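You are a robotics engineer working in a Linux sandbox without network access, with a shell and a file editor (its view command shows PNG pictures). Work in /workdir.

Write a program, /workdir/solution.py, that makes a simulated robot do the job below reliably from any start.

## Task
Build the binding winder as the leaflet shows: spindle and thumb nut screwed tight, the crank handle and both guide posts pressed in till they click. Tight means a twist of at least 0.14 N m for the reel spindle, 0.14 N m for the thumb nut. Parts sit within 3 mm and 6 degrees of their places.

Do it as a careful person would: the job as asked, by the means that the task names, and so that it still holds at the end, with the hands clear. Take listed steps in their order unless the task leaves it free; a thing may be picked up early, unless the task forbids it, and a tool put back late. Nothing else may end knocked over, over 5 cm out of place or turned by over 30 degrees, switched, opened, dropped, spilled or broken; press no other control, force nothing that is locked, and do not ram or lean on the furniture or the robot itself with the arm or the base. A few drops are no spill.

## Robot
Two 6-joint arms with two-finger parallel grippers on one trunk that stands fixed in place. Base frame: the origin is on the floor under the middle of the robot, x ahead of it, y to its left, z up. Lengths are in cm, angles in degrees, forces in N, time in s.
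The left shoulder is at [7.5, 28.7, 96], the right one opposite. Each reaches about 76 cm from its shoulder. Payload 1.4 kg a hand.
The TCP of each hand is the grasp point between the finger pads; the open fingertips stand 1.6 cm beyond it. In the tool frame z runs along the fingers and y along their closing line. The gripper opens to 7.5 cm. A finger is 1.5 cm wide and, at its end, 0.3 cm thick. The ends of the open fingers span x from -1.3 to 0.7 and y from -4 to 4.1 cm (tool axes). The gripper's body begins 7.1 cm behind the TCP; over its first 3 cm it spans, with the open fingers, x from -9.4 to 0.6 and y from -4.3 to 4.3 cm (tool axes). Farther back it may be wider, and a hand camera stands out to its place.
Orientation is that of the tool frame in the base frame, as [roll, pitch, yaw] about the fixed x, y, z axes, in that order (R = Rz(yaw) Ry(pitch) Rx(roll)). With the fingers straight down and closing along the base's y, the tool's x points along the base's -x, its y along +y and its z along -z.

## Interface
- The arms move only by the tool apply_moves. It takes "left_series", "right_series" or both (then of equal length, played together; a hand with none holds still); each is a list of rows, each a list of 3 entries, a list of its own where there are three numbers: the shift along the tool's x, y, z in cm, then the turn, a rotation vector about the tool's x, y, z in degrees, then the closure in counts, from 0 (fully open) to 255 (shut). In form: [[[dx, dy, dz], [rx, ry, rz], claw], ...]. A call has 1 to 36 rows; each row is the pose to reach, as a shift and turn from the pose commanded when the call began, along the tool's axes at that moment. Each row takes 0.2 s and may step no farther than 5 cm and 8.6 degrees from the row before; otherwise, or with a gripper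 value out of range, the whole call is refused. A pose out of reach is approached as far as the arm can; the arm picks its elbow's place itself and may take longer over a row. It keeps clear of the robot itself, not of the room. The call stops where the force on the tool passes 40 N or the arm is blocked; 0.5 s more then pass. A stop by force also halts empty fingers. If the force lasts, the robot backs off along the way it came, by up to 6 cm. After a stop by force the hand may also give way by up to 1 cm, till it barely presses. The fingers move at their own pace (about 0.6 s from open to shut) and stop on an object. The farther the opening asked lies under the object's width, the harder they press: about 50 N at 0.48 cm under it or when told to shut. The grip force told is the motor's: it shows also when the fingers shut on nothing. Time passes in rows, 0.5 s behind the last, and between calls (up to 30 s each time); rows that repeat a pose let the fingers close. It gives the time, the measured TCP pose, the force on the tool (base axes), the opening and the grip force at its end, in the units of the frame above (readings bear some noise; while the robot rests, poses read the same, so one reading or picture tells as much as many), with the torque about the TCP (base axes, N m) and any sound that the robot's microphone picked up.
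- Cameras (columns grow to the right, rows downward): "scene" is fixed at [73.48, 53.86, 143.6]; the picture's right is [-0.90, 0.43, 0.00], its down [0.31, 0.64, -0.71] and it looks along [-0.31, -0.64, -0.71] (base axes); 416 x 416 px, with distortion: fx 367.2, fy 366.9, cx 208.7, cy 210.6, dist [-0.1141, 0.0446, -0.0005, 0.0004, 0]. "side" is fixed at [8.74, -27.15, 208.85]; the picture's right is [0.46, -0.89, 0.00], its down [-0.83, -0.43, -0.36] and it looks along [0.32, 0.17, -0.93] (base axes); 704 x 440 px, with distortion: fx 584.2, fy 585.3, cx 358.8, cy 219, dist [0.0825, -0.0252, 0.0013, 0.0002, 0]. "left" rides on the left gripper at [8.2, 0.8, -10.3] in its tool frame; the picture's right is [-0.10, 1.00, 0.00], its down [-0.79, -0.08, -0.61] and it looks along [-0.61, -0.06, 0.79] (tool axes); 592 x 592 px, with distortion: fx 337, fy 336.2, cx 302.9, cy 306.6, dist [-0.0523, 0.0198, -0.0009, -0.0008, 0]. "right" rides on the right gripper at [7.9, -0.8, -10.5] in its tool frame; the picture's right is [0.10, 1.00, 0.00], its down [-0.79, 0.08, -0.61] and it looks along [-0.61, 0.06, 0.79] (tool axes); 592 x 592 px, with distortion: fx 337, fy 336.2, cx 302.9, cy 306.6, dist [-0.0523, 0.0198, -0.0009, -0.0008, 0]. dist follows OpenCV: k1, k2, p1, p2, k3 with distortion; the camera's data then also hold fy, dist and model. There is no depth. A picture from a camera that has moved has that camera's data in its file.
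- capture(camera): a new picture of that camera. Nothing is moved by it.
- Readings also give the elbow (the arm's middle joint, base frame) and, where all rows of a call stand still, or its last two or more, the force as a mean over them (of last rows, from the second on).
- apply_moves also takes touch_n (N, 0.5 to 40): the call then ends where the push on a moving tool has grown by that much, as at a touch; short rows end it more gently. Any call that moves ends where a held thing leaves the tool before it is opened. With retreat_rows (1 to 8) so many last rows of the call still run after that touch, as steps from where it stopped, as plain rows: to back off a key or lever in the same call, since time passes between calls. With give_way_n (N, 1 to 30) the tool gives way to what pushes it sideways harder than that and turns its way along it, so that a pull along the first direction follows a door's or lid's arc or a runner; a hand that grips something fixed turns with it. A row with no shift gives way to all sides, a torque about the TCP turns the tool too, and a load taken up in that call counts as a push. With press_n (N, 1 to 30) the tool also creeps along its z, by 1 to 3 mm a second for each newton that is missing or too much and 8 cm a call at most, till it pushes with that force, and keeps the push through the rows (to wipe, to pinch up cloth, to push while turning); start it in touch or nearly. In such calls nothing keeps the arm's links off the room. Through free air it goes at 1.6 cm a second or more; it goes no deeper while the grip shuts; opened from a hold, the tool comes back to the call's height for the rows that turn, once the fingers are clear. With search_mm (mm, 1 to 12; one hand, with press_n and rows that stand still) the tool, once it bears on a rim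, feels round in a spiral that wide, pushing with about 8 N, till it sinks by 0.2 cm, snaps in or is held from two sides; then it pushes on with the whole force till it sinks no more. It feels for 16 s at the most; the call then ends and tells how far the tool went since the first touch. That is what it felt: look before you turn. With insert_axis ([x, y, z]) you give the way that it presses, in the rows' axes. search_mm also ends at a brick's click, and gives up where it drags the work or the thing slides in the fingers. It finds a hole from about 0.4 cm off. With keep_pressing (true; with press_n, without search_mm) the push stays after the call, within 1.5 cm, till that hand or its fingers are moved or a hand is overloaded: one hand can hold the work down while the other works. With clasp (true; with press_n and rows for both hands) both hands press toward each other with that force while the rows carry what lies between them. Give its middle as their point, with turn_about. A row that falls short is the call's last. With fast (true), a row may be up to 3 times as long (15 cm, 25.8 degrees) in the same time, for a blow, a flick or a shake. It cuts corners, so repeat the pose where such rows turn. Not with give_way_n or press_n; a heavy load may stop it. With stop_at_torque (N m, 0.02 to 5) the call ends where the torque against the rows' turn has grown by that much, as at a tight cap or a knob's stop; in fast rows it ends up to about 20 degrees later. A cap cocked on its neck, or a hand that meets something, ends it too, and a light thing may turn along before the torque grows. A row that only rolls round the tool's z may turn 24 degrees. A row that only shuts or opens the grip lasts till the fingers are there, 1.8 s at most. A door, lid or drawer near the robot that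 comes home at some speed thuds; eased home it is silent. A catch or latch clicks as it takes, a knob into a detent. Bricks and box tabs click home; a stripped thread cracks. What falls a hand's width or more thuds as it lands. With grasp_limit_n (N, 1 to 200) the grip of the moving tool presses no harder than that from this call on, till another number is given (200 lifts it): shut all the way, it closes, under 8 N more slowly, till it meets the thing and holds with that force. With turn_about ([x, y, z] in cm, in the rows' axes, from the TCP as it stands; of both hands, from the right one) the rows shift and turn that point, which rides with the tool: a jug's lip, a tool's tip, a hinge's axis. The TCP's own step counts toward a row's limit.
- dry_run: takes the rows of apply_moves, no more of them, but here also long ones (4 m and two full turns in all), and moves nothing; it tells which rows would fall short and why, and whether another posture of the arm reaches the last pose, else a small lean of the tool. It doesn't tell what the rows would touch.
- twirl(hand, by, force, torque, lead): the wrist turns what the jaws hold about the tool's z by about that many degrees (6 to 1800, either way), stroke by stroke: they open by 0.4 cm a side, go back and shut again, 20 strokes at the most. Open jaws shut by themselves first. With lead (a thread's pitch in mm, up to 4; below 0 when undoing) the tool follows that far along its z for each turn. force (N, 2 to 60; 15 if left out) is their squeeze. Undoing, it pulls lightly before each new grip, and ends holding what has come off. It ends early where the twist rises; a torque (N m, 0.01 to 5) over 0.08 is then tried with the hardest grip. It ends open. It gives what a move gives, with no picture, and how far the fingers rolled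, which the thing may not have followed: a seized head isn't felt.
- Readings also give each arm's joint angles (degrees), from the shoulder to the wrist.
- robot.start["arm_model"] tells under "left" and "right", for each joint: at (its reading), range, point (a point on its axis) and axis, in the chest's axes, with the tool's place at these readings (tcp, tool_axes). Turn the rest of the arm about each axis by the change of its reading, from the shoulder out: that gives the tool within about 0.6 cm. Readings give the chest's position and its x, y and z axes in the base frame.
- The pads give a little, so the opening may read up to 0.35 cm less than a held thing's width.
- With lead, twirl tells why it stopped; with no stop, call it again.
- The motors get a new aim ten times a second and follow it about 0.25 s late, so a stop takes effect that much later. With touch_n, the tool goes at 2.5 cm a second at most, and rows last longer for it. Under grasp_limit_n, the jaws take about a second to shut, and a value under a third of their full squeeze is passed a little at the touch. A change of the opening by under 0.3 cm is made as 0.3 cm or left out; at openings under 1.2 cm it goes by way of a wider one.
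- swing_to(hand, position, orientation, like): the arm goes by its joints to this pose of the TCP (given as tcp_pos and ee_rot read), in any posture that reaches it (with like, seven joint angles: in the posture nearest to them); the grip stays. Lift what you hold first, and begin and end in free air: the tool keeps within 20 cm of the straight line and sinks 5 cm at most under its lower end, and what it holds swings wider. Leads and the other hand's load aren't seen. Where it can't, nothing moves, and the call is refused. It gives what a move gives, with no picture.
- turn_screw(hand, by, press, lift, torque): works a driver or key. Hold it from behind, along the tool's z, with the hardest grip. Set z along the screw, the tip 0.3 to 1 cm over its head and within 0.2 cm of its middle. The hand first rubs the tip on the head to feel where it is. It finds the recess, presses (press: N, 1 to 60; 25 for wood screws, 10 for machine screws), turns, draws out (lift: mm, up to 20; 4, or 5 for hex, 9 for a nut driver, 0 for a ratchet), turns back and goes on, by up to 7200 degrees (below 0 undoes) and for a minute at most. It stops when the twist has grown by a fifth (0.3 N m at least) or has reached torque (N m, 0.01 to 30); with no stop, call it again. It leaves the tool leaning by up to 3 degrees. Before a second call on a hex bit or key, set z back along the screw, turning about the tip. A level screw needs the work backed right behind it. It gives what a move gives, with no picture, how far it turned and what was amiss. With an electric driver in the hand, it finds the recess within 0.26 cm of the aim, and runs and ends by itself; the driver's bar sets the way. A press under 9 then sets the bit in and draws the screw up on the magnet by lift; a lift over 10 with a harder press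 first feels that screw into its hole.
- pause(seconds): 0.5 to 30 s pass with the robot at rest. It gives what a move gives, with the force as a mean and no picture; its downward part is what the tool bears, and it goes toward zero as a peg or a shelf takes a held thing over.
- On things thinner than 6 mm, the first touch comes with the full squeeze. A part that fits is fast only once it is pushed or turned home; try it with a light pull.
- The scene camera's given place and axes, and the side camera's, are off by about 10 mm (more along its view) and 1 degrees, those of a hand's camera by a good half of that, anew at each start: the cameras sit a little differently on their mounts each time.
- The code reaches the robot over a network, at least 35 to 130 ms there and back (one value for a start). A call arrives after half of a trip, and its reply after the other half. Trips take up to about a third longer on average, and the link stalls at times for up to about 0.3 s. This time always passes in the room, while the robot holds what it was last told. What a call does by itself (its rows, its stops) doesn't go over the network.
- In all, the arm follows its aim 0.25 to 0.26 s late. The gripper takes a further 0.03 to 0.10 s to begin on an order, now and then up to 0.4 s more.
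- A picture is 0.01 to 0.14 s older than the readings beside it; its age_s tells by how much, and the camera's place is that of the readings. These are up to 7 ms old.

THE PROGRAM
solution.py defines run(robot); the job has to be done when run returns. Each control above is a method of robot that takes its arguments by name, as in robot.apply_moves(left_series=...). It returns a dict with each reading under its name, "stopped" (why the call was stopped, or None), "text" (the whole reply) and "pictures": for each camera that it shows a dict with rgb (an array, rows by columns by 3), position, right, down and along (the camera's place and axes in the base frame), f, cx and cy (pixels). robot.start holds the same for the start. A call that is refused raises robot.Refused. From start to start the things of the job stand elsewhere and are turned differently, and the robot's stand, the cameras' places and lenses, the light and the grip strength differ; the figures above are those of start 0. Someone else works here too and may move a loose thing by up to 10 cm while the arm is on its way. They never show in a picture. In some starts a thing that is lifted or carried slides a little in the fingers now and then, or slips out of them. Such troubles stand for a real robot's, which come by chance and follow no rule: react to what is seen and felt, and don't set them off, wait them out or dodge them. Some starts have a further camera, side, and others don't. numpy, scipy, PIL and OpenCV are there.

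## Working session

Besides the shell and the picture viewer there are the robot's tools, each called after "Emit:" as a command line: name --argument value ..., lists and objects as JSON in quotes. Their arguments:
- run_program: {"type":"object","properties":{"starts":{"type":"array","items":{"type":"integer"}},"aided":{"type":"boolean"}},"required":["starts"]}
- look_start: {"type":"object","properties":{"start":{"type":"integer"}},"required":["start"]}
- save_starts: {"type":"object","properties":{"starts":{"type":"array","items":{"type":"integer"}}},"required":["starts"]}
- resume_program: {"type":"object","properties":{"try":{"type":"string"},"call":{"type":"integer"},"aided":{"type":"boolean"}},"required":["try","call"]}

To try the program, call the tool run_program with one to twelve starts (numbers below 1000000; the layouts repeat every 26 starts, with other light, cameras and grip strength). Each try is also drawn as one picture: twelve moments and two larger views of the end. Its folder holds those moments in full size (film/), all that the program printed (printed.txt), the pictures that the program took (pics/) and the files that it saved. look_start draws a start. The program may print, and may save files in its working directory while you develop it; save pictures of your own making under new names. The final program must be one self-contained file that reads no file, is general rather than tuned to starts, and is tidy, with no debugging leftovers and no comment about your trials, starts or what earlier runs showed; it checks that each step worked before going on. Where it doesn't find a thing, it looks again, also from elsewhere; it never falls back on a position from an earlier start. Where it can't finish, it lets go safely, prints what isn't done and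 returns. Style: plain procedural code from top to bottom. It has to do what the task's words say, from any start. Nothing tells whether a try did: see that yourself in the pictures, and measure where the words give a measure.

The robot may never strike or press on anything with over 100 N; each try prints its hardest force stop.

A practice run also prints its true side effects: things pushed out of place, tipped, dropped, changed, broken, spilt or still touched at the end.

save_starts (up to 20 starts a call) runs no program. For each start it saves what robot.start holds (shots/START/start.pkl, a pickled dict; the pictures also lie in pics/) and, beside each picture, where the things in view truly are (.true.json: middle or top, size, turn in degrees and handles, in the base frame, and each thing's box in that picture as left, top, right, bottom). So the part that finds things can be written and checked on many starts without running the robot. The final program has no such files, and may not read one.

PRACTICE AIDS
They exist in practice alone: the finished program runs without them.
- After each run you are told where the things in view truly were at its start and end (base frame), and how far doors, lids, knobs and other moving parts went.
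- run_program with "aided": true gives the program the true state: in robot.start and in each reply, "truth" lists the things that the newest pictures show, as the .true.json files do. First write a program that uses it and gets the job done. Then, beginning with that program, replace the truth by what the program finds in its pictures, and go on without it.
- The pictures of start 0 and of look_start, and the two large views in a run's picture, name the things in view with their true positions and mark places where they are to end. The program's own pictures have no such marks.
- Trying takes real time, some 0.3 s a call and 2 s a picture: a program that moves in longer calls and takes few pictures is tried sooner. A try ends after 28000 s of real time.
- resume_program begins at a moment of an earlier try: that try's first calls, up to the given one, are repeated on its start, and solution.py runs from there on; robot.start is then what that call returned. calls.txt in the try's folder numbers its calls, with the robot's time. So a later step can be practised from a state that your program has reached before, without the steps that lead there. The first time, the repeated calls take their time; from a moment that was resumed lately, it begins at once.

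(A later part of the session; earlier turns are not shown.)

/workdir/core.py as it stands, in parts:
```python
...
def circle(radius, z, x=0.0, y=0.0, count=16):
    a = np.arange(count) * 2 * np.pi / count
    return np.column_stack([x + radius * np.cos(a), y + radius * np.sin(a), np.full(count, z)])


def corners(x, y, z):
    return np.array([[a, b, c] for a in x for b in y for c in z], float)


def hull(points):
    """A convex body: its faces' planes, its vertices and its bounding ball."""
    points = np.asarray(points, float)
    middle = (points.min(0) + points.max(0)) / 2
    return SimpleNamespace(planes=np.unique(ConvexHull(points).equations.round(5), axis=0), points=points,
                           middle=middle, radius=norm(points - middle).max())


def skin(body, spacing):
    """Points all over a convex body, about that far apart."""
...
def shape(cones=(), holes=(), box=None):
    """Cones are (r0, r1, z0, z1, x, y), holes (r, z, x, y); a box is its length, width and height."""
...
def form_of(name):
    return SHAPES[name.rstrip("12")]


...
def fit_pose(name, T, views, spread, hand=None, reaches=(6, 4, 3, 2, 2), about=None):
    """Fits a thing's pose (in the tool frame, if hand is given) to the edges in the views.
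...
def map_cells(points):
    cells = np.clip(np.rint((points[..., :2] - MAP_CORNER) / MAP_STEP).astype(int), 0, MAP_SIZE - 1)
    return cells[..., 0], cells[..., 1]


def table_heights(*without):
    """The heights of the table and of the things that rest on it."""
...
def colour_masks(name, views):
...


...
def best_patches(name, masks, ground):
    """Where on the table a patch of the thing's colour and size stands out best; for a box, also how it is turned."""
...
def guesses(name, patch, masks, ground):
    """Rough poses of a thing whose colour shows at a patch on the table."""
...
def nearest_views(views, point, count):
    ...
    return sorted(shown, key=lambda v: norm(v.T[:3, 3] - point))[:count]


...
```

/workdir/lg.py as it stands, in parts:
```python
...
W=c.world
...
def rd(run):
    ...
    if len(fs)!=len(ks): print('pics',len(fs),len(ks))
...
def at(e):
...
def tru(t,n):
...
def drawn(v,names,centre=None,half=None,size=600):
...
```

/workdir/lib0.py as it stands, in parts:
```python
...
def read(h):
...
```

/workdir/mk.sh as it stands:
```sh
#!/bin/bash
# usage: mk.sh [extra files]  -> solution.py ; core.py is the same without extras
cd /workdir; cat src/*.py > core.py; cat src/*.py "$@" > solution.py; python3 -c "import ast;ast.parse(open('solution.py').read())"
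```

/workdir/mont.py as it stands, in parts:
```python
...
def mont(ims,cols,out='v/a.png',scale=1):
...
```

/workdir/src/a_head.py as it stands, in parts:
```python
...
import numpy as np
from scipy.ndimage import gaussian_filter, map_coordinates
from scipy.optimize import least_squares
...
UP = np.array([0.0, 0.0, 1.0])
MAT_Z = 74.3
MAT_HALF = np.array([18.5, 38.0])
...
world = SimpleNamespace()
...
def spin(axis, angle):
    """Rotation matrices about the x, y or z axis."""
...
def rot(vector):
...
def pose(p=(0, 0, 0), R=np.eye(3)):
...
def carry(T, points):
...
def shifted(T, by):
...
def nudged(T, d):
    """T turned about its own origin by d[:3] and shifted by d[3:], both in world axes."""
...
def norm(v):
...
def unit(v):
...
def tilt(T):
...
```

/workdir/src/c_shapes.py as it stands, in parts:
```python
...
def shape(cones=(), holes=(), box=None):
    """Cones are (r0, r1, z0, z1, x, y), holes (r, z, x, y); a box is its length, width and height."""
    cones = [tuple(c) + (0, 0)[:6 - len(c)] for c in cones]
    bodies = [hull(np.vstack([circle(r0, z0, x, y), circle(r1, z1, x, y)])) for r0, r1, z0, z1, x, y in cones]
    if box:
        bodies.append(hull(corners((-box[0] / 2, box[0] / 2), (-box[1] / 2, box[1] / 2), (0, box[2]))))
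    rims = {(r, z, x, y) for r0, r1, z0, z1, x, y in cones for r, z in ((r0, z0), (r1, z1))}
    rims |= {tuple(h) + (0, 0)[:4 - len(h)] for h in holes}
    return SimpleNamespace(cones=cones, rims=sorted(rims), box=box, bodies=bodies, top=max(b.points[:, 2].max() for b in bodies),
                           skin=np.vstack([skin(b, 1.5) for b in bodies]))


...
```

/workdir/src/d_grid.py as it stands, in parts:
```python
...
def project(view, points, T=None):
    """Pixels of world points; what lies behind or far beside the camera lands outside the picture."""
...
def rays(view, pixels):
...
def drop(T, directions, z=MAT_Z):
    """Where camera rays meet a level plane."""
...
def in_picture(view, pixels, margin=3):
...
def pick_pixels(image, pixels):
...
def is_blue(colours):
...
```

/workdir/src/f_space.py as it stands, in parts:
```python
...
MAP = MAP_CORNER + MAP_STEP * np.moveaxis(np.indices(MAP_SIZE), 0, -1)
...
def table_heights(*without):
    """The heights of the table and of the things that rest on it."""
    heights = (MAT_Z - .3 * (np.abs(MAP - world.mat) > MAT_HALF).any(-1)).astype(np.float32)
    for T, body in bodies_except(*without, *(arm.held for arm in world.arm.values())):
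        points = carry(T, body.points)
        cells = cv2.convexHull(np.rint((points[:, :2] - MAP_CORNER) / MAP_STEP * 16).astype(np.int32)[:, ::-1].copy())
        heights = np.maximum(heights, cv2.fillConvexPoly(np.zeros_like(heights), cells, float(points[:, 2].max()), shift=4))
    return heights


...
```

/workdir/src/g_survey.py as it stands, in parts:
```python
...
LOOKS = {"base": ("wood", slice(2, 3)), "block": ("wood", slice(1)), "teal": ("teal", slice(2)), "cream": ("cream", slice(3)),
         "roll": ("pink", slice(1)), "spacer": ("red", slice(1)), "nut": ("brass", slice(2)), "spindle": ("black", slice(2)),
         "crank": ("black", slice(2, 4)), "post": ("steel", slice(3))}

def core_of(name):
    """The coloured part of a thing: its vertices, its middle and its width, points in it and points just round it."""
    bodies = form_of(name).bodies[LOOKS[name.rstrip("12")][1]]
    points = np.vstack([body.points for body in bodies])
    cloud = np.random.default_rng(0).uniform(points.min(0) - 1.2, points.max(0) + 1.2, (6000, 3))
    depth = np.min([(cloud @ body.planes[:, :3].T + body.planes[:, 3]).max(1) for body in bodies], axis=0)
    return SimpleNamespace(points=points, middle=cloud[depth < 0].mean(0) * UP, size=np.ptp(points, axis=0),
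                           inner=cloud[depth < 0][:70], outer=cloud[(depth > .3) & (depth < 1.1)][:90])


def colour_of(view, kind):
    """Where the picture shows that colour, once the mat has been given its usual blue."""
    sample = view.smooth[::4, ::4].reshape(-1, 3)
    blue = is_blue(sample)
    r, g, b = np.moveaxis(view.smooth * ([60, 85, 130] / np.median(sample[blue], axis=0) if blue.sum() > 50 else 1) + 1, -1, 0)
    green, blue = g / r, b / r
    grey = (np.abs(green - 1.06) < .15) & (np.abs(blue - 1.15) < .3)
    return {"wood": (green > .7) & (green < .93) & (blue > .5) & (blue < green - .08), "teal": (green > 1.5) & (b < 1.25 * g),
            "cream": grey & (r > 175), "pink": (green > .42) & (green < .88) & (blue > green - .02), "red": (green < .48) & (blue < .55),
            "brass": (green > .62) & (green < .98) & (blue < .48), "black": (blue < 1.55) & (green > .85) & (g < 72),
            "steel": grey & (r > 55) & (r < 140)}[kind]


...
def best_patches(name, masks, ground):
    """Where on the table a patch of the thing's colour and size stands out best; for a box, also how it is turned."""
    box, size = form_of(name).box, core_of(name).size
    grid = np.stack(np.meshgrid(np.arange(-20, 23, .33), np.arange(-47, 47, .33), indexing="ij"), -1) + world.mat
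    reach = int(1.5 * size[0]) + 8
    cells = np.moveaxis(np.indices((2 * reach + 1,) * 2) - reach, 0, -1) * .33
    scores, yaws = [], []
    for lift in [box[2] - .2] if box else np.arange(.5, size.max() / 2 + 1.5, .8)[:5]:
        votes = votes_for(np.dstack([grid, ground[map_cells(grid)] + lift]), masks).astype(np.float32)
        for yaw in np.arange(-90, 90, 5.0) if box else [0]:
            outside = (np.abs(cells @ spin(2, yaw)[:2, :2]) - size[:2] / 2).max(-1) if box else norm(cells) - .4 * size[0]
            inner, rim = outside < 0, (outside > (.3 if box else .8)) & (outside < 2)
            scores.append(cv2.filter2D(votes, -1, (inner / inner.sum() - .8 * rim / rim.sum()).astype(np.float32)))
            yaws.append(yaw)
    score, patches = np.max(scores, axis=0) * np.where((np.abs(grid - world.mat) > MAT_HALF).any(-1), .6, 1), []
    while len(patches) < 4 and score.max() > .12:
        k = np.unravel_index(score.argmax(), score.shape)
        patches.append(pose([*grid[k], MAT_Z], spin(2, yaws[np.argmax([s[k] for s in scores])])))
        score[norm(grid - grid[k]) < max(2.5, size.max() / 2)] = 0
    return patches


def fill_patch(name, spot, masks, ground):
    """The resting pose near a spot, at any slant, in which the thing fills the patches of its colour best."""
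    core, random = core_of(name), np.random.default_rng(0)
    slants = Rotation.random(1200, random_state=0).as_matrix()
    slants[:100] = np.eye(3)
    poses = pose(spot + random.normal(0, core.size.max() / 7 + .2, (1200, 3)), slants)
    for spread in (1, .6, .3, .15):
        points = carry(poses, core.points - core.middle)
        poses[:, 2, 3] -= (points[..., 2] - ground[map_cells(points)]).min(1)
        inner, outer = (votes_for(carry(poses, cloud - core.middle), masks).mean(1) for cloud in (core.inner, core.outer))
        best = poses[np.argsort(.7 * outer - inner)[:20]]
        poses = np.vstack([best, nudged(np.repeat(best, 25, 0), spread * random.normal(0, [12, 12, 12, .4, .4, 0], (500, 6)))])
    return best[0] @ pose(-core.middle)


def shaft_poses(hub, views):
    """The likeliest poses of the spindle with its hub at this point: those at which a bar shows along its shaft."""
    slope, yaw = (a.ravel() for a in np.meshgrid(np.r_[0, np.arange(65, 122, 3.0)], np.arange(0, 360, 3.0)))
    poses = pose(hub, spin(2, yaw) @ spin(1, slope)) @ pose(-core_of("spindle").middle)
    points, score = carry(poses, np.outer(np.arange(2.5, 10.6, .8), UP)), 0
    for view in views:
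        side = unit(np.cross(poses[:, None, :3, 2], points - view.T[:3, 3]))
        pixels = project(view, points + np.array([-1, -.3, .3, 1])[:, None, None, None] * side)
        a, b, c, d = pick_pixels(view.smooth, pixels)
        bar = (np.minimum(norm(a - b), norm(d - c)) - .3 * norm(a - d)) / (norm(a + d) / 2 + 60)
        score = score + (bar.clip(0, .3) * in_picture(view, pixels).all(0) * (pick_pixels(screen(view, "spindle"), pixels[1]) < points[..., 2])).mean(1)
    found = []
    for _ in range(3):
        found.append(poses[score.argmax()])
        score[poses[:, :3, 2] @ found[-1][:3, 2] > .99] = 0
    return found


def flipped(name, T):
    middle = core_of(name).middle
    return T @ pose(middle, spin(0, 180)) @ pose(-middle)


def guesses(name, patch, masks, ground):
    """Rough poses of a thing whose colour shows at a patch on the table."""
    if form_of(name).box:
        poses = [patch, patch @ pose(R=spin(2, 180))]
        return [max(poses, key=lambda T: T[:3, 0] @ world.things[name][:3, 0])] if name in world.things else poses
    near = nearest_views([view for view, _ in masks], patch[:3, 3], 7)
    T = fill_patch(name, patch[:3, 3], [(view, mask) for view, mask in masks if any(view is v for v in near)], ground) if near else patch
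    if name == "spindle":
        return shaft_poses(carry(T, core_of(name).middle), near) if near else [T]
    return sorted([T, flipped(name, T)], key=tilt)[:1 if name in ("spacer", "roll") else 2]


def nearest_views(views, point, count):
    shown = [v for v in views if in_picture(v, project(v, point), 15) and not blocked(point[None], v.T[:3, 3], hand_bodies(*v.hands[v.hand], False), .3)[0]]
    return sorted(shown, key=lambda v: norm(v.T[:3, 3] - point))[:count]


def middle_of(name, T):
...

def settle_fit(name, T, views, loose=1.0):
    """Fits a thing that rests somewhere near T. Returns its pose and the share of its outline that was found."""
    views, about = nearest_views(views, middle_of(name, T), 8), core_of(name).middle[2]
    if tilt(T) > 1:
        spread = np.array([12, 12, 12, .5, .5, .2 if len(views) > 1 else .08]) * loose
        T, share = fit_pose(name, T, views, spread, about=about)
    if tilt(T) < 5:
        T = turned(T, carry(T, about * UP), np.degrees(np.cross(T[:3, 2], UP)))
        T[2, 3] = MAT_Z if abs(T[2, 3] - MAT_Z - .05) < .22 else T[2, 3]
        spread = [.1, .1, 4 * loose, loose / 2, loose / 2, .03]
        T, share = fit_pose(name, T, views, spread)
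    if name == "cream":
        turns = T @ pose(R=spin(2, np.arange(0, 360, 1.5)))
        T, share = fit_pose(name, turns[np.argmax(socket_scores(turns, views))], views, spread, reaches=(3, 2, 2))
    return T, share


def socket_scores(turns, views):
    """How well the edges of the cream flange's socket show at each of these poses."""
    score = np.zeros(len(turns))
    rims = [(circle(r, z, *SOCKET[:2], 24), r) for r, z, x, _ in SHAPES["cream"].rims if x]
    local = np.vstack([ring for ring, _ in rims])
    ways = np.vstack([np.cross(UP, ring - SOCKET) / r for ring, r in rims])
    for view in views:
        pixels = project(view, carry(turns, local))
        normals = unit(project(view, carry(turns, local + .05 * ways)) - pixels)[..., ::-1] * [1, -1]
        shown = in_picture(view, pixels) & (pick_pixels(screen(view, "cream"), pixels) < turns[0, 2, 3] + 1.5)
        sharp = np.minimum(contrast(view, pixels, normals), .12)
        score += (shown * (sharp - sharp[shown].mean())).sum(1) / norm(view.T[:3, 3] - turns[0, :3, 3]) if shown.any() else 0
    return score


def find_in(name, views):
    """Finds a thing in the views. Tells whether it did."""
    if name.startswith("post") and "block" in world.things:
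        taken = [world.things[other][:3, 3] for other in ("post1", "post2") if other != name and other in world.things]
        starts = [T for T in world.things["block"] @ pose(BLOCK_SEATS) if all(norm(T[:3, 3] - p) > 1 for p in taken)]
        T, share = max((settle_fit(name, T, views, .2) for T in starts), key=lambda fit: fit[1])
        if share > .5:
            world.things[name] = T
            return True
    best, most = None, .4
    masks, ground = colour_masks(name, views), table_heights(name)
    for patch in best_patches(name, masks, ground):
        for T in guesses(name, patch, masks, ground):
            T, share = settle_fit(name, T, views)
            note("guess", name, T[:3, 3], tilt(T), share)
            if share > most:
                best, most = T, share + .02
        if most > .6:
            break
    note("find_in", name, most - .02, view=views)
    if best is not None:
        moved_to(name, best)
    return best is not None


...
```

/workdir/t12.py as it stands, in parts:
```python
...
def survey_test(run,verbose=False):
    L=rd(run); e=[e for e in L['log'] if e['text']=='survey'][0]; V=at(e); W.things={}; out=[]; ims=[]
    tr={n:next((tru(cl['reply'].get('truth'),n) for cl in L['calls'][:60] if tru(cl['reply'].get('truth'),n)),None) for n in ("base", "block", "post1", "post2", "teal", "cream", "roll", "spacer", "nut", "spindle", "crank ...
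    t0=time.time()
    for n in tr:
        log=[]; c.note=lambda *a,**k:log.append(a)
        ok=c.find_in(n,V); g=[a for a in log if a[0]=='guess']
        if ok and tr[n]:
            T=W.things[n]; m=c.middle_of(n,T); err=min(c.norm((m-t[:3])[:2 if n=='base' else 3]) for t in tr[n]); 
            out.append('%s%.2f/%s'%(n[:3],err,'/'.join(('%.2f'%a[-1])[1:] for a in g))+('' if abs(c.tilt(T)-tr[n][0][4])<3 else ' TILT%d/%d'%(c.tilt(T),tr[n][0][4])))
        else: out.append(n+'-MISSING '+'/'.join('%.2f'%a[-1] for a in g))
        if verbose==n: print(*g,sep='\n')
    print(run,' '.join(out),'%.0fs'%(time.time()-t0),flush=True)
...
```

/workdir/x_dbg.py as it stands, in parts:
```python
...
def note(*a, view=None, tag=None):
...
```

View /workdir/v/a.png

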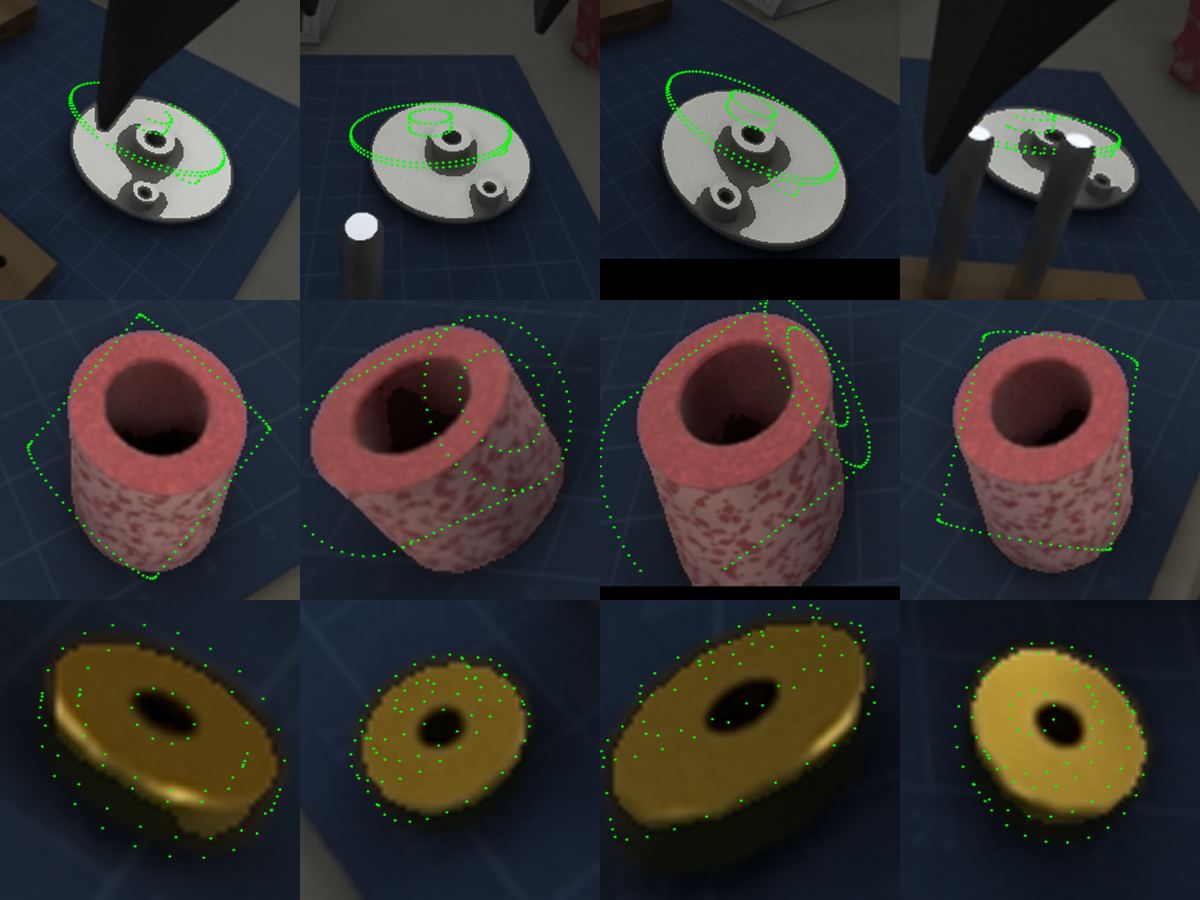

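```bash
cd /workdir; cat > ed.py <<'E'
def sub(f,a,b,n=1):
    f='/workdir/src/'+f if '/' not in f and not f.startswith('x_') else f
    s=open(f).read(); assert a in s,(f,a); open(f,'w').write(s.replace(a,b,n))
def between(f,a,b,new):
    f='/workdir/src/'+f if '/' not in f and not f.startswith('x_') else f
    s=open(f).read(); i=s.index(a); j=s.index(b,i) if b else len(s); open(f,'w').write(s[:i]+new+s[j:])
E
python3 - <<'E'
from ed import *
between('g_survey.py','def core_of','def colour_of','''def core_of(name):
    """The vertices of the coloured part of a thing, and their middle."""
    points = np.unique(np.vstack([body.points for body in form_of(name).bodies[LOOKS[name.rstrip("12")][1]]]), axis=0)
    return points, (points.min(0) + points.max(0)) / 2


''')
between('g_survey.py','def fill_patch','def shaft_poses','''def silhouette_scores(points, masks, slack):
    """For sets of vertices: how well their outermost ones lie on the border of the colour, within slack."""
    ways, score = circle(1, 0, count=20)[:, :2], 0
    for view, mask in masks:
        pixels = project(view, points)
        tips = np.take_along_axis(pixels, (pixels @ ways.T).argmax(1)[..., None], 1)
        for width in np.array([.5, 1]) * slack * view.K[0, 0] / norm(points.mean((0, 1)) - view.T[:3, 3]):
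            inside, outside = pick_pixels(mask, tips - width * ways), pick_pixels(mask, tips + width * ways)
            open_to_view = np.where(outside[..., 1] < points[..., 2].mean(1, keepdims=True), 1, .4) * in_picture(view, tips)
            score = score + (inside[..., 0] * (1 - outside[..., 0]) * open_to_view).mean(1)
    return score


def fill_patch(name, spot, masks, ground):
    """The resting pose near a spot, at any slant, in which the thing fits the patches of its colour best."""
    (core, middle), random = core_of(name), np.random.default_rng(0)
    slants = Rotation.random(2500, random_state=0).as_matrix()
    slants[:300] = np.eye(3)
    poses = pose(spot + random.normal(0, np.ptp(core, axis=0).max() / 7 + .2, (2500, 3)), slants)
    for spread in (1, .7, .5, .3, .2):
        points = carry(poses, core - middle)
        poses[:, 2, 3] -= (points[..., 2] - ground[map_cells(points)]).min(1)
        best = poses[np.argsort(-silhouette_scores(carry(poses, core - middle), masks, spread * (.5 + norm(core - middle).max() / 6)))[:30]]
        poses = np.vstack([best, nudged(np.repeat(best, 20, 0), spread * random.normal(0, [12, 12, 12, .4, .4, 0], (600, 6)))])
    return best[0] @ pose(-middle)


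''')
sub('g_survey.py','core_of(name).size','np.ptp(core_of(name)[0], axis=0)')
import re
s=open('src/g_survey.py').read(); s=re.sub(r'core_of\((name|"spindle")\)\.middle',r'core_of(\1)[1]',s); open('src/g_survey.py','w').write(s)
sub('g_survey.py','''"brass": (green > .62) & (green < .98) & (blue < .48)''','''"brass": (green > .62) & (green < 1.2) & (blue < .58 * green)''')
sub('g_survey.py','''"cream": grey & (r > 175)''','''"cream": grey & (r > 175 - 65 * on_mat)''')
sub('g_survey.py','''    green, blue = g / r, b / r
''','''    green, blue = g / r, b / r
    border = project(view, skin(hull(corners(*(world.mat + np.outer([-1, 1], MAT_HALF)).T, (MAT_Z - .1, MAT_Z))), 6)) if kind == "cream" else [[0, 0]]
    on_mat = cv2.fillConvexPoly(np.zeros(r.shape, np.uint8), cv2.convexHull(np.rint(border).astype(np.int32)), 1)
''')
E
python3 - <<'E'
from ed import *
between('g_survey.py','    border = project(view, skin(hull(corners(*(world.mat','    grey = ','''    pixels = np.moveaxis(np.indices(r.shape)[::-1, ::8, ::8], 0, -1)
    on_mat = (np.abs(drop(view.T, rays(view, pixels)) - world.mat) < MAT_HALF - .5).all(1)
    on_mat = cv2.resize(on_mat.reshape(pixels.shape[:2]).astype(np.float32), r.shape[::-1])
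''')
s=open('/workdir/t12.py').read()
s=s.replace("            T=W.things[n]; m=c.middle_of(n,T);","            if n=='base': off=np.r_[W.things[n][:2,3]-tr[n][0][:2],0]\n            T=W.things[n]; m=c.middle_of(n,T)-off;")
s=s.replace("out.append('%s%.2f/%s'","if n not in('base','block','post1','post2'): out.append('%s%.2f/%s'").replace("'/'.join(('%.2f'%a[-1])[1:] for a in g))","'/'.join(('%.2f'%a[-1])[2:] for a in g))")
open('/workdir/t12.py','w').write(s)
E
./mk.sh x_dbg.py; python3 t12.py 026_1 026_15 026_17 026_0 > o1.txt & python3 t12.py 026_5 026_9 025_4 025_6; wait; cat o1.txt
```

```text
026_5 tea0.02/76/50 cre0.03/77/68 rol0.03/97 spa0.06/95 nut0.08/28/44/90/53 TILT5/0 spi0.15/55/45/29/24/24/30/52/47/54/25/30/25 cra0.45/40/61 TILT102/84 15s
026_9 tea0.02/82/21 cre0.06/77/70 rol0.04/94 spa0.07/98 nut0.51/40/38/41/39/45/52 TILT178/0 spi0.13/52/22/32/16/14/16/18/24/23/22/25/22 cra0.07/75/37 15s
025_4 tea0.02/79/33 cre0.03/80/70 rol0.03/98 spa0.05/95 nut0.75/41/37/39/29/21/24 TILT35/0 spi0.13/62/53/46 cra0.10/62/42 TILT71/84 13s
025_6 tea0.01/76/41 cre0.03/78/70 rol0.03/98 spa0.06/96 nut0.49/47/60 TILT178/0 spi0.11/70/54/30 crank-MISSING 0.39/0.32/0.32/0.34/0.22/0.23/0.28/0.29 13s
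026_1 tea0.03/86/44 cre0.05/80/71 rol0.05/97 spa0.07/96 nut0.05/91/55 spi2.41/35/39/32/31/26/29/38/38/38/42/41/42 TILT68/99 cra0.15/74/49 15s
026_15 tea0.03/83/38 cre0.02/83/69 rol0.03/97 spa0.06/97 nut0.51/44/43/48/42/47/51 TILT179/0 spi0.10/63/52/46 cra0.06/77/49 TILT79/84 13s
026_17 tea0.03/82/54 cre0.03/78/70 rol0.03/98 spa0.08/93 nut0.69/42/39/25/31 TILT44/0 spi0.07/52/47/41/21/20/22/07/10/16/18/20/16 cra0.32/44/63 TILT128/115 15s
026_0 tea0.03/78/39 cre0.06/77/65 rol0.04/98 spa0.07/96 nut0.04/48/49/86/53 spindle-MISSING 0.34/0.34/0.34/0.12/0.13/0.15/0.39/0.33/0.33/0.36/0.35/0.34 cra0.15/68/37 TILT76/84 15s
```

```bash
cd /workdir; cat > t13.py <<'E'
from lg import *
import copy
ims=[]
for arg in sys.argv[1:]:
    run,n=arg.split(':')
    L=rd(run); e=[e for e in L['log'] if e['text']=='survey'][0]; V=at(e); W.things={}
    old=[e for e in L['log'] if e['text'].startswith('find_in crank')][0]['things']
    W.things={k:v for k,v in old.items() if k!=n}
    tr=lambda n:np.array(next(tru(cl['reply'].get('truth'),n) for cl in L['calls'] if tru(cl['reply'].get('truth'),n))[0][:3])
    t=tr(n)+np.r_[(old['base'][:3,3]-tr('base'))[:2],0]
    masks,ground=c.colour_masks(n,V),c.table_heights(n); P=c.best_patches(n,masks,ground); print(n,t,[p[:2,3] for p in P])
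    P=min(P,key=lambda p:c.norm(p[:3,3]-t))
    near=c.nearest_views(V,P[:3,3],7); M=[(v,m) for w in near for v,m in masks if v is w]
    T=c.guesses(n,P,masks,ground)[0]; print(c.middle_of(n,T),c.tilt(T))
    W.things[n]=T
    for v,m in M[:5]:
        w=copy.copy(v); w.rgb=v.rgb.copy(); edge=cv2.morphologyEx(m[...,0].astype(np.uint8),cv2.MORPH_GRADIENT,np.ones((2,2),np.uint8))>0; w.rgb[edge]=(255,0,0); ims.append(drawn(w,[n],t,c.form_of(n).top*.5+2,260))
    ims+=[ims[-1]*0]*(-len(ims)%5)
mont(ims,5)
E
python3 t13.py 026_9:nut 026_17:nut 026_0:spindle 026_1:spindle 025_6:crank
```

```text
nut [ 46.96 -11.68  75.  ] [array([ 46.96, -11.61]), array([ 46.96, -14.25]), array([46.3 , -8.97])]
[ 47.16 -11.7   75.55] 24.116851248443798
nut [ 56.96 -22.68  75.  ] [array([ 57.16, -22.83]), array([ 54.52, -22.83])]
[ 56.39 -22.94  75.61] 54.70394630719911
spindle [ 68.26 -13.28  75.5 ] [array([ 65.5 , -17.16]), array([ 57.25, -23.76]), array([ 67.81, -18.15]), array([ 63.19, -16.17])]
[ 64.33 -12.28  76.99] 80.0
spindle [65.27  0.62 75.3 ] [array([63.14,  5.15]), array([ 30.47, -32.8 ]), array([65.78,  5.48]), array([70.4 ,  2.18])]
[66.35  9.89 74.9 ] 98.0
crank [ 33.85 -20.97  75.7 ] [array([ 33.44, -21.35]), array([60.5 ,  2.41]), array([43.34, 11.32]), array([43.34,  6.37])]
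[ 33.39 -21.57  75.89] 52.31848367130541
```

View /workdir/v/a.png

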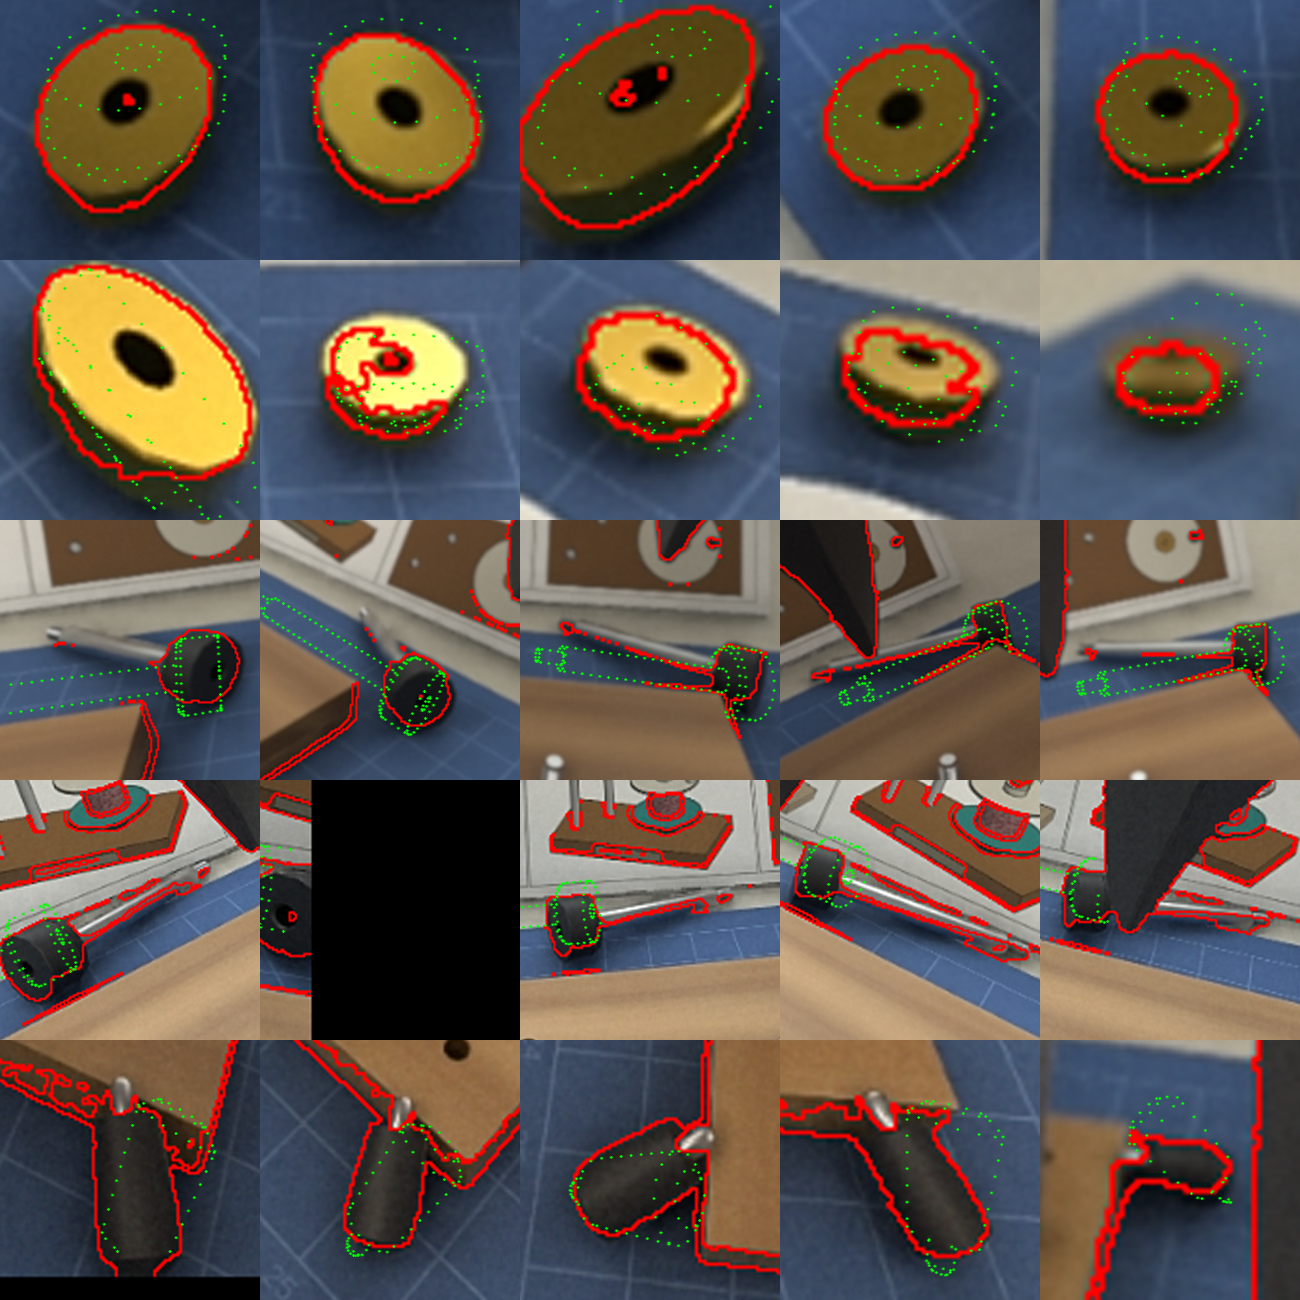

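```bash
cd /workdir; python3 - <<'E'
from ed import *
between('g_survey.py','def silhouette_scores','def flipped','''def border_distances(mask):
    """For each pixel of a colour mask: how far the border of its patches is, holes aside."""
    patches = binary_fill_holes(cv2.morphologyEx(mask[..., 0].astype(np.uint8), cv2.MORPH_OPEN, np.ones((3, 3), np.uint8))).astype(np.uint8)
    return np.dstack([sum(cv2.distanceTransform(side, cv2.DIST_L2, 3) for side in (patches, 1 - patches)), mask[..., 1]])


def silhouette_scores(points, borders, slack):
    """For sets of vertices: how near their outermost ones lie to the border of the colour (0 to 1)."""
    ways, score = circle(1, 0, count=14)[:, :2], 0
    for view, border in borders:
        pixels = project(view, points)
        tips = np.take_along_axis(pixels, (pixels @ ways.T).argmax(1)[..., None], 1)
        distance, hidden = np.moveaxis(pick_pixels(border, tips), -1, 0)
        miss = distance * norm(points.mean((0, 1)) - view.T[:3, 3]) / view.K[0, 0] / slack
        score = score + np.where(in_picture(view, tips) & (hidden < points[..., 2].mean(1, keepdims=True) + 3), 1 / (1 + miss ** 2), .4).mean(1)
    return score / len(borders)


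def shaft_scores(poses, borders):
    """How clearly a bar shows along the spindle's shaft at each of these poses (0 to 1)."""
    points, score = carry(poses, np.outer(np.arange(2.5, 10.6, .8), UP)), 0
    for view, border in borders:
        side = unit(np.cross(poses[:, None, :3, 2], points - view.T[:3, 3]))
        pixels = project(view, points + np.array([-1, -.3, .3, 1])[:, None, None, None] * side)
        a, b, c, d = pick_pixels(view.smooth, pixels)
        bar = np.minimum(norm(a - b), norm(d - c)) / (norm(a + d) / 2 + 60) * ~(is_blue(b) & is_blue(c))
        score = score + (bar.clip(0, .25) * 4 * in_picture(view, pixels).all(0) * (pick_pixels(border, pixels[1])[..., 1] < points[..., 2])).mean(1)
    return score / len(borders)


def resting_poses(name, spot, borders, ground, slants):
    """Poses near a spot in which the thing rests on something and fits the patches of its colour, the best first.

    Each slant is improved on its own; after every round the worse half drops out."""
    (core, middle), random = core_of(name), np.random.default_rng(0)
    poses, size = pose(spot, slants), norm(core - middle).max()
    for spread in (1, 1, .7, .5, .35, .25, .15):
        steps = random.normal(0, [9, 9, 9, size / 4, size / 4, 0], (max(12, 600 // len(poses)), 6)) * spread
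        steps[0], steps[:, :3] = 0, steps[:, :3] * (len(slants) > 2)
        trials = nudged(poses[:, None].repeat(len(steps), 1).reshape(-1, 4, 4), np.tile(steps, (len(poses), 1)))
        points = carry(trials, core - middle)
        trials[:, 2, 3] -= (points[..., 2] - ground[map_cells(points)]).min(1)
        score = silhouette_scores(carry(trials, core - middle), borders, spread * (.3 + size / 8))
        if name == "spindle":
            tips = carry(trials, [11.5 * UP - middle])[:, 0]
            score += .6 * shaft_scores(trials @ pose(-middle), borders) - .2 * (tips[:, 2] < MAT_Z - 1)
        score = score.reshape(len(poses), -1)
        order = np.argsort(-score.max(1))[:max(16, len(poses) // 2)]
        poses = trials.reshape(*score.shape, 4, 4)[order, score.argmax(1)[order]]
    distinct = [T for k, T in enumerate(poses) if not k or (poses[:k, :3, 2] @ T[:3, 2]).max() < .98]
    return [T @ pose(-middle) for T in distinct[:3]]


''')
between('g_survey.py','def guesses','def nearest_views','''def guesses(name, patch, masks, ground, upright):
    """Rough poses of a thing whose colour shows at a patch on the table: upright ones, or those at any slant."""
    if form_of(name).box:
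        poses = [patch, patch @ pose(R=spin(2, 180))][:2 * upright]
        return sorted(poses, key=lambda T: -T[:3, 0] @ world.things[name][:3, 0])[:1] if name in world.things else poses
    near = nearest_views([view for view, _ in masks], patch[:3, 3], 6)
    borders = [(view, border_distances(mask)) for view, mask in masks if any(view is v for v in near)]
    slants = [spin(2, yaw) @ spin(1, slope) for slope in np.arange(14, 180, 14)
              for yaw in np.arange(0, 360, 14 / np.sin(np.radians(slope)))]
    if not borders:
        return []
    if upright:
        return resting_poses(name, patch[:3, 3], borders, ground, np.eye(3)[None])
    poses = resting_poses(name, patch[:3, 3], borders, ground, np.array(slants))
    poses = [sorted([T, flipped(name, T)], key=tilt) if name != "spindle" else [T] for T in poses]
    return [T for both in poses for T in both[:1 if name in ("spacer", "roll") else 2]]


''')
between('g_survey.py','    for patch in best_patches(name, masks, ground):','    note("find_in"','''    for patch in best_patches(name, masks, ground):
        for upright in (True, False):
            for T in guesses(name, patch, masks, ground, upright) if most < .72 else ():
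                T, share = settle_fit(name, T, views)
                note("guess", name, T[:3, 3], tilt(T), share)
                if share > most:
                    best, most = T, share + .02
        if most > .6:
            break
''')
sub('a_head.py','import gaussian_filter, map_coordinates','import binary_fill_holes, gaussian_filter')
sub('g_survey.py','(blue < .58 * green)','(blue < np.where(r > 200, .66, .58) * green)')
sub('g_survey.py','"black": (blue < 1.55) & (green > .85)','"black": (blue < 1.55) & (blue > .75) & (green > .85)')
E
grep -n map_coordinates src/*.py; ./mk.sh x_dbg.py; python3 t12.py 026_1 026_15 026_17 026_0 > o1.txt & python3 t12.py 026_5 026_9 025_4 025_6; wait; cat o1.txt
```

```text
026_5 tea0.02/77 cre0.03/77 rol0.03/97 spa0.06/94 nut0.03/91 spi0.25/21/53/28/30/24/26/30/29/21/54/32/24/22/25/28 TILT94/98 cra1.06/30/43/51/43/53/30/40/53/52/44/33/39/14/12/10/17/15/11/18/11/16/14/14/16/18/15 TILT123/84 21s
026_9 tea0.02/82 cre0.06/77 rol0.04/94 spa0.07/98 nut0.03/90 spi0.12/12/51/28/09/31/16/16/13/24/25/24/11/26/19/19 cra0.08/29/76/31/77/36/81/42 16s
025_4 tea0.02/79 cre0.03/80 rol0.03/98 spa0.05/95 nut0.02/89 spi0.12/18/63/26 cra0.17/35/62/45/43/43/43/48 TILT69/84 12s
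025_6 tea0.01/76 cre0.03/78 rol0.03/97 spa0.06/96 nut0.03/88 spi0.11/13/68 cra0.08/30/48/75/50/75/44/69 TILT116/113 11s
026_1 tea0.03/85 cre0.05/80 rol0.05/97 spa0.07/96 nut0.05/90 spi0.43/31/65/48 cra0.20/41/67/50/69/45/77/39 TILT89/84 12s
026_15 tea0.03/84 cre0.02/83 rol0.03/97 spa0.06/97 nut0.03/93 spi0.11/21/66/23/38 cra0.11/29/74/49/75/48/53/42 TILT74/84 11s
026_17 tea0.03/82 cre0.03/78 rol0.03/97 spa0.08/93 nut0.03/80 spi0.05/23/27/51/21/22/23/20/12/20/20/21/21/29/21 cra0.10/22/43/53/46/80/39/60 TILT119/115 16s
026_0 tea0.03/78 cre0.07/77 rol0.04/98 spa0.07/96 nut0.04/85 spi0.80/20/52/54/12/16/14/10/16/43/29/41/20/52/51/33 TILT89/98 cra0.15/28/69/37/69/37 TILT76/84 15s
```

```bash
cd /workdir; sed -i 's/    T=c.guesses(n,P,masks,ground)\[0\]; print(c.middle_of(n,T),c.tilt(T))/    c.find_in(n,V); T=W.things[n]; print(c.middle_of(n,T),c.tilt(T))/; s/w.rgb\[edge\]=(255,0,0); //' t13.py; python3 t13.py 025_4:crank 026_5:crank 026_0:crank 026_0:spindle 026_5:spindle | cut -c1-100
```

```text
crank [34.15 -4.07 75.1 ] [array([34.05, -3.64]), array([38.67,  7.25]), array([38.67,  4.28]), arra
[34.11 -4.03 75.26] 69.74383145780196
crank [ 58.55 -17.97  75.1 ] [array([ 58.48, -17.48]), array([ 56.17, -16.49]), array([39.67,  5.29]
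[ 58.24 -17.92  75.45] 104.10160664090482
crank [ 57.96 -23.98  75.1 ] [array([ 57.25, -24.09]), array([48.34, -3.96]), array([48.34, -0.99]),
[ 57.84 -24.    75.18] 76.0302031342741
spindle [ 68.26 -13.28  75.5 ] [array([ 65.83, -17.49]), array([ 57.25, -23.76]), array([ 63.52, -16
[ 68.21 -12.89  76.2 ] 89.0157284791234
spindle [ 57.25 -24.47  75.5 ] [array([ 52.87, -26.72]), array([ 58.48, -17.48]), array([ 55.18, -27
[ 57.33 -24.4   75.72] 94.69952012138295
```

View /workdir/v/a.png

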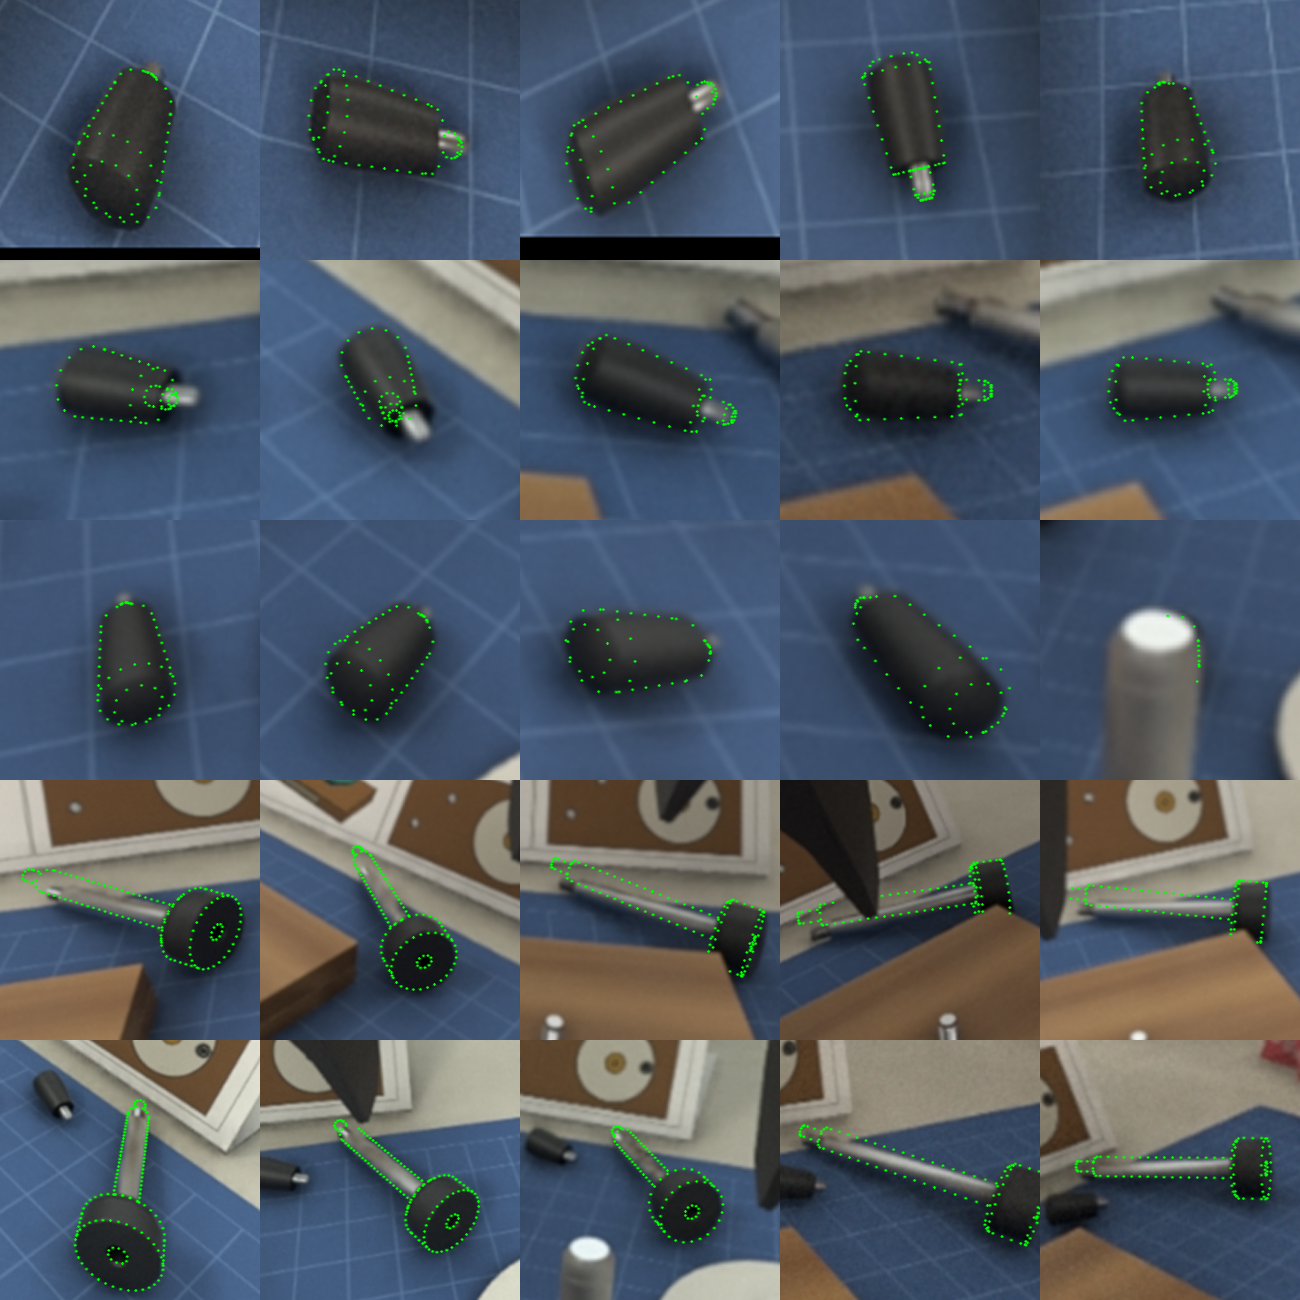

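```bash
cd /workdir; python3 - <<'E'
from ed import *
between('g_survey.py','def settle_fit','def socket_scores','''def lifts(name, poses, ground):
    """By how much a thing at these poses must rise or sink to touch the ground."""
    points = carry(poses, form_of(name).rough)
    return (ground[map_cells(points)] - points[..., 2]).max(-1)


def at_rest(name, T):
    """The pose near T in which a thing's weight lies lowest, over the same spot."""
    middle = carry(T, form_of(name).weight)
    ground = cv2.erode(table_heights(name), np.ones((3, 3), np.uint8))
    for step in (3, .6):
        turns = step * (np.indices((15, 15, 1)).reshape(3, -1).T - [7, 7, 0])
        poses = pose(middle, rot(turns)) @ pose(-middle) @ T
        rise = lifts(name, poses, ground)
        T = poses[np.argmin(rise + .002 * norm(turns))]
    return shifted(T, lifts(name, T, ground) * UP)


def settle_fit(name, T, views, loose=1.0):
    """Fits a thing that rests somewhere near T. Returns its pose and the share of its outline that was found."""
    views, about = nearest_views(views, middle_of(name, T), 8), core_of(name)[1][2]
    spread = np.array([.1, .1, 4 * loose, loose / 2, loose / 2, .03])
    if tilt(T) < 1:
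        T, share = fit_pose(name, T, views, spread)
    else:
        free, free_share = fit_pose(name, T, views, [12, 12, 12, .5, .5, .2 if len(views) > 1 else .08], about=about)
        for _ in range(2):
            T = at_rest(name, T)
            T, share = fit_pose(name, T, views, spread if tilt(T) < 1 else [1, 1, 12, .5, .5, .06], about=about)
        if free_share - .12 > share:
            T, share = free, free_share - .12
    if name == "cream":
        turns = T @ pose(R=spin(2, np.arange(0, 360, 1.5)))
        T, share = fit_pose(name, turns[np.argmax(socket_scores(turns, views))], views, spread, reaches=(3, 2, 2))
    return T, share


''')
sub('c_shapes.py','''    return SimpleNamespace(cones=cones, rims=sorted(rims), box=box, bodies=bodies, top=max(b.points[:, 2].max() for b in bodies),
                           skin=np.vstack([skin(b, 1.5) for b in bodies]))''','''    surface = np.vstack([skin(body, 1.5) for body in bodies])
    rough = np.unique(np.vstack([surface] + [body.points for body in bodies]), axis=0)
    return SimpleNamespace(cones=cones, rims=sorted(rims), box=box, bodies=bodies, top=rough[:, 2].max(), skin=surface, rough=rough,
                           weight=surface.mean(0) * UP)''')
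sub('g_survey.py','''        points = carry(trials, core - middle)
        trials[:, 2, 3] -= (points[..., 2] - ground[map_cells(points)]).min(1)
        score = silhouette_scores(carry(trials, core - middle), borders, spread * (.3 + size / 8))
        if name == "spindle":
            tips = carry(trials, [11.5 * UP - middle])[:, 0]
            score += .6 * shaft_scores(trials @ pose(-middle), borders) - .2 * (tips[:, 2] < MAT_Z - 1)
''','''        trials[:, 2, 3] += lifts(name, trials @ pose(-middle), ground)
        score = silhouette_scores(carry(trials, core - middle), borders, spread * (.3 + size / 8))
        score -= .08 * carry(trials, [form_of(name).weight - middle])[:, 0, 2]
        if name == "spindle":
            score += .6 * shaft_scores(trials @ pose(-middle), borders)
''')
sub('f_space.py','''(np.abs(MAP - world.mat) > MAT_HALF).any(-1)).astype''','''(np.abs(MAP - world.mat) > MAT_HALF).any(-1) - 3 * (MAP[..., 0] < world.mat[0] - 20.2)).astype''')
sub('g_survey.py','masks, ground = colour_masks(name, views), table_heights(name)','masks, ground = colour_masks(name, views), resting_ground(name)')
sub('g_survey.py','''    middle = carry(T, form_of(name).weight)
    ground = cv2.erode(table_heights(name), np.ones((3, 3), np.uint8))
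''','''    middle, ground = carry(T, form_of(name).weight), resting_ground(name)
''')
sub('g_survey.py','def lifts(name','''def resting_ground(name):
    return cv2.erode(table_heights(name), np.ones((3, 3), np.uint8))


def lifts(name''')
sub('g_survey.py','np.arange(-20, 23, .33)','np.arange(-19.8, 23, .33)')
E
./mk.sh x_dbg.py; python3 t12.py 026_1 026_15 026_17 026_0 > o1.txt & python3 t12.py 026_5 026_9 025_4 025_6; wait; cat o1.txt
```

```text
026_5 tea0.02/78 cre0.03/77 rol0.03/97 spa0.06/95 nut0.03/92 spi0.04/22/58/24/26/27/28/20/58/24/28/22/24 cra0.23/35/43/43/46/61/38/62 17s
026_9 tea0.02/82 cre0.06/78 rol0.04/94 spa0.07/97 nut0.03/91 spi0.08/12/56/28/11/24/17/17/11/22/15/12/22/19/15 cra0.10/21/78/43/78/41/44/79 17s
025_4 tea0.02/79 cre0.03/80 rol0.03/98 spa0.05/95 nut0.02/89 spi0.13/16/63/39/25 cra0.07/29/49/79/42/55/79/46 13s
025_6 tea0.01/76 cre0.03/78 rol0.03/97 spa0.06/96 nut0.03/88 spi0.11/12/68/68 cra0.07/39/73/38/40/61/42/62 13s
026_1 tea0.03/85 cre0.05/80 rol0.05/97 spa0.07/96 nut0.05/91 spi0.23/32/67/35/54 cra0.05/33/79/42/73/42/36/77 12s
026_15 tea0.03/84 cre0.02/83 rol0.03/97 spa0.06/97 nut0.03/93 spi0.11/20/54/23/31/31/28/22/27/23/24/31/41/36/23 cra0.05/34/81/42/83/44 17s
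026_17 tea0.03/82 cre0.03/78 rol0.03/97 spa0.08/93 nut0.03/80 spi0.06/23/20/51/23/16/19/20/12/19/22/14/28/16/18 cra0.07/35/78/36/44/77/36/50 17s
026_0 tea0.03/78 cre0.07/77 rol0.04/98 spa0.07/96 nut0.04/85 spi0.15/20/60 cra0.05/35/74/39/74/37 12s
```

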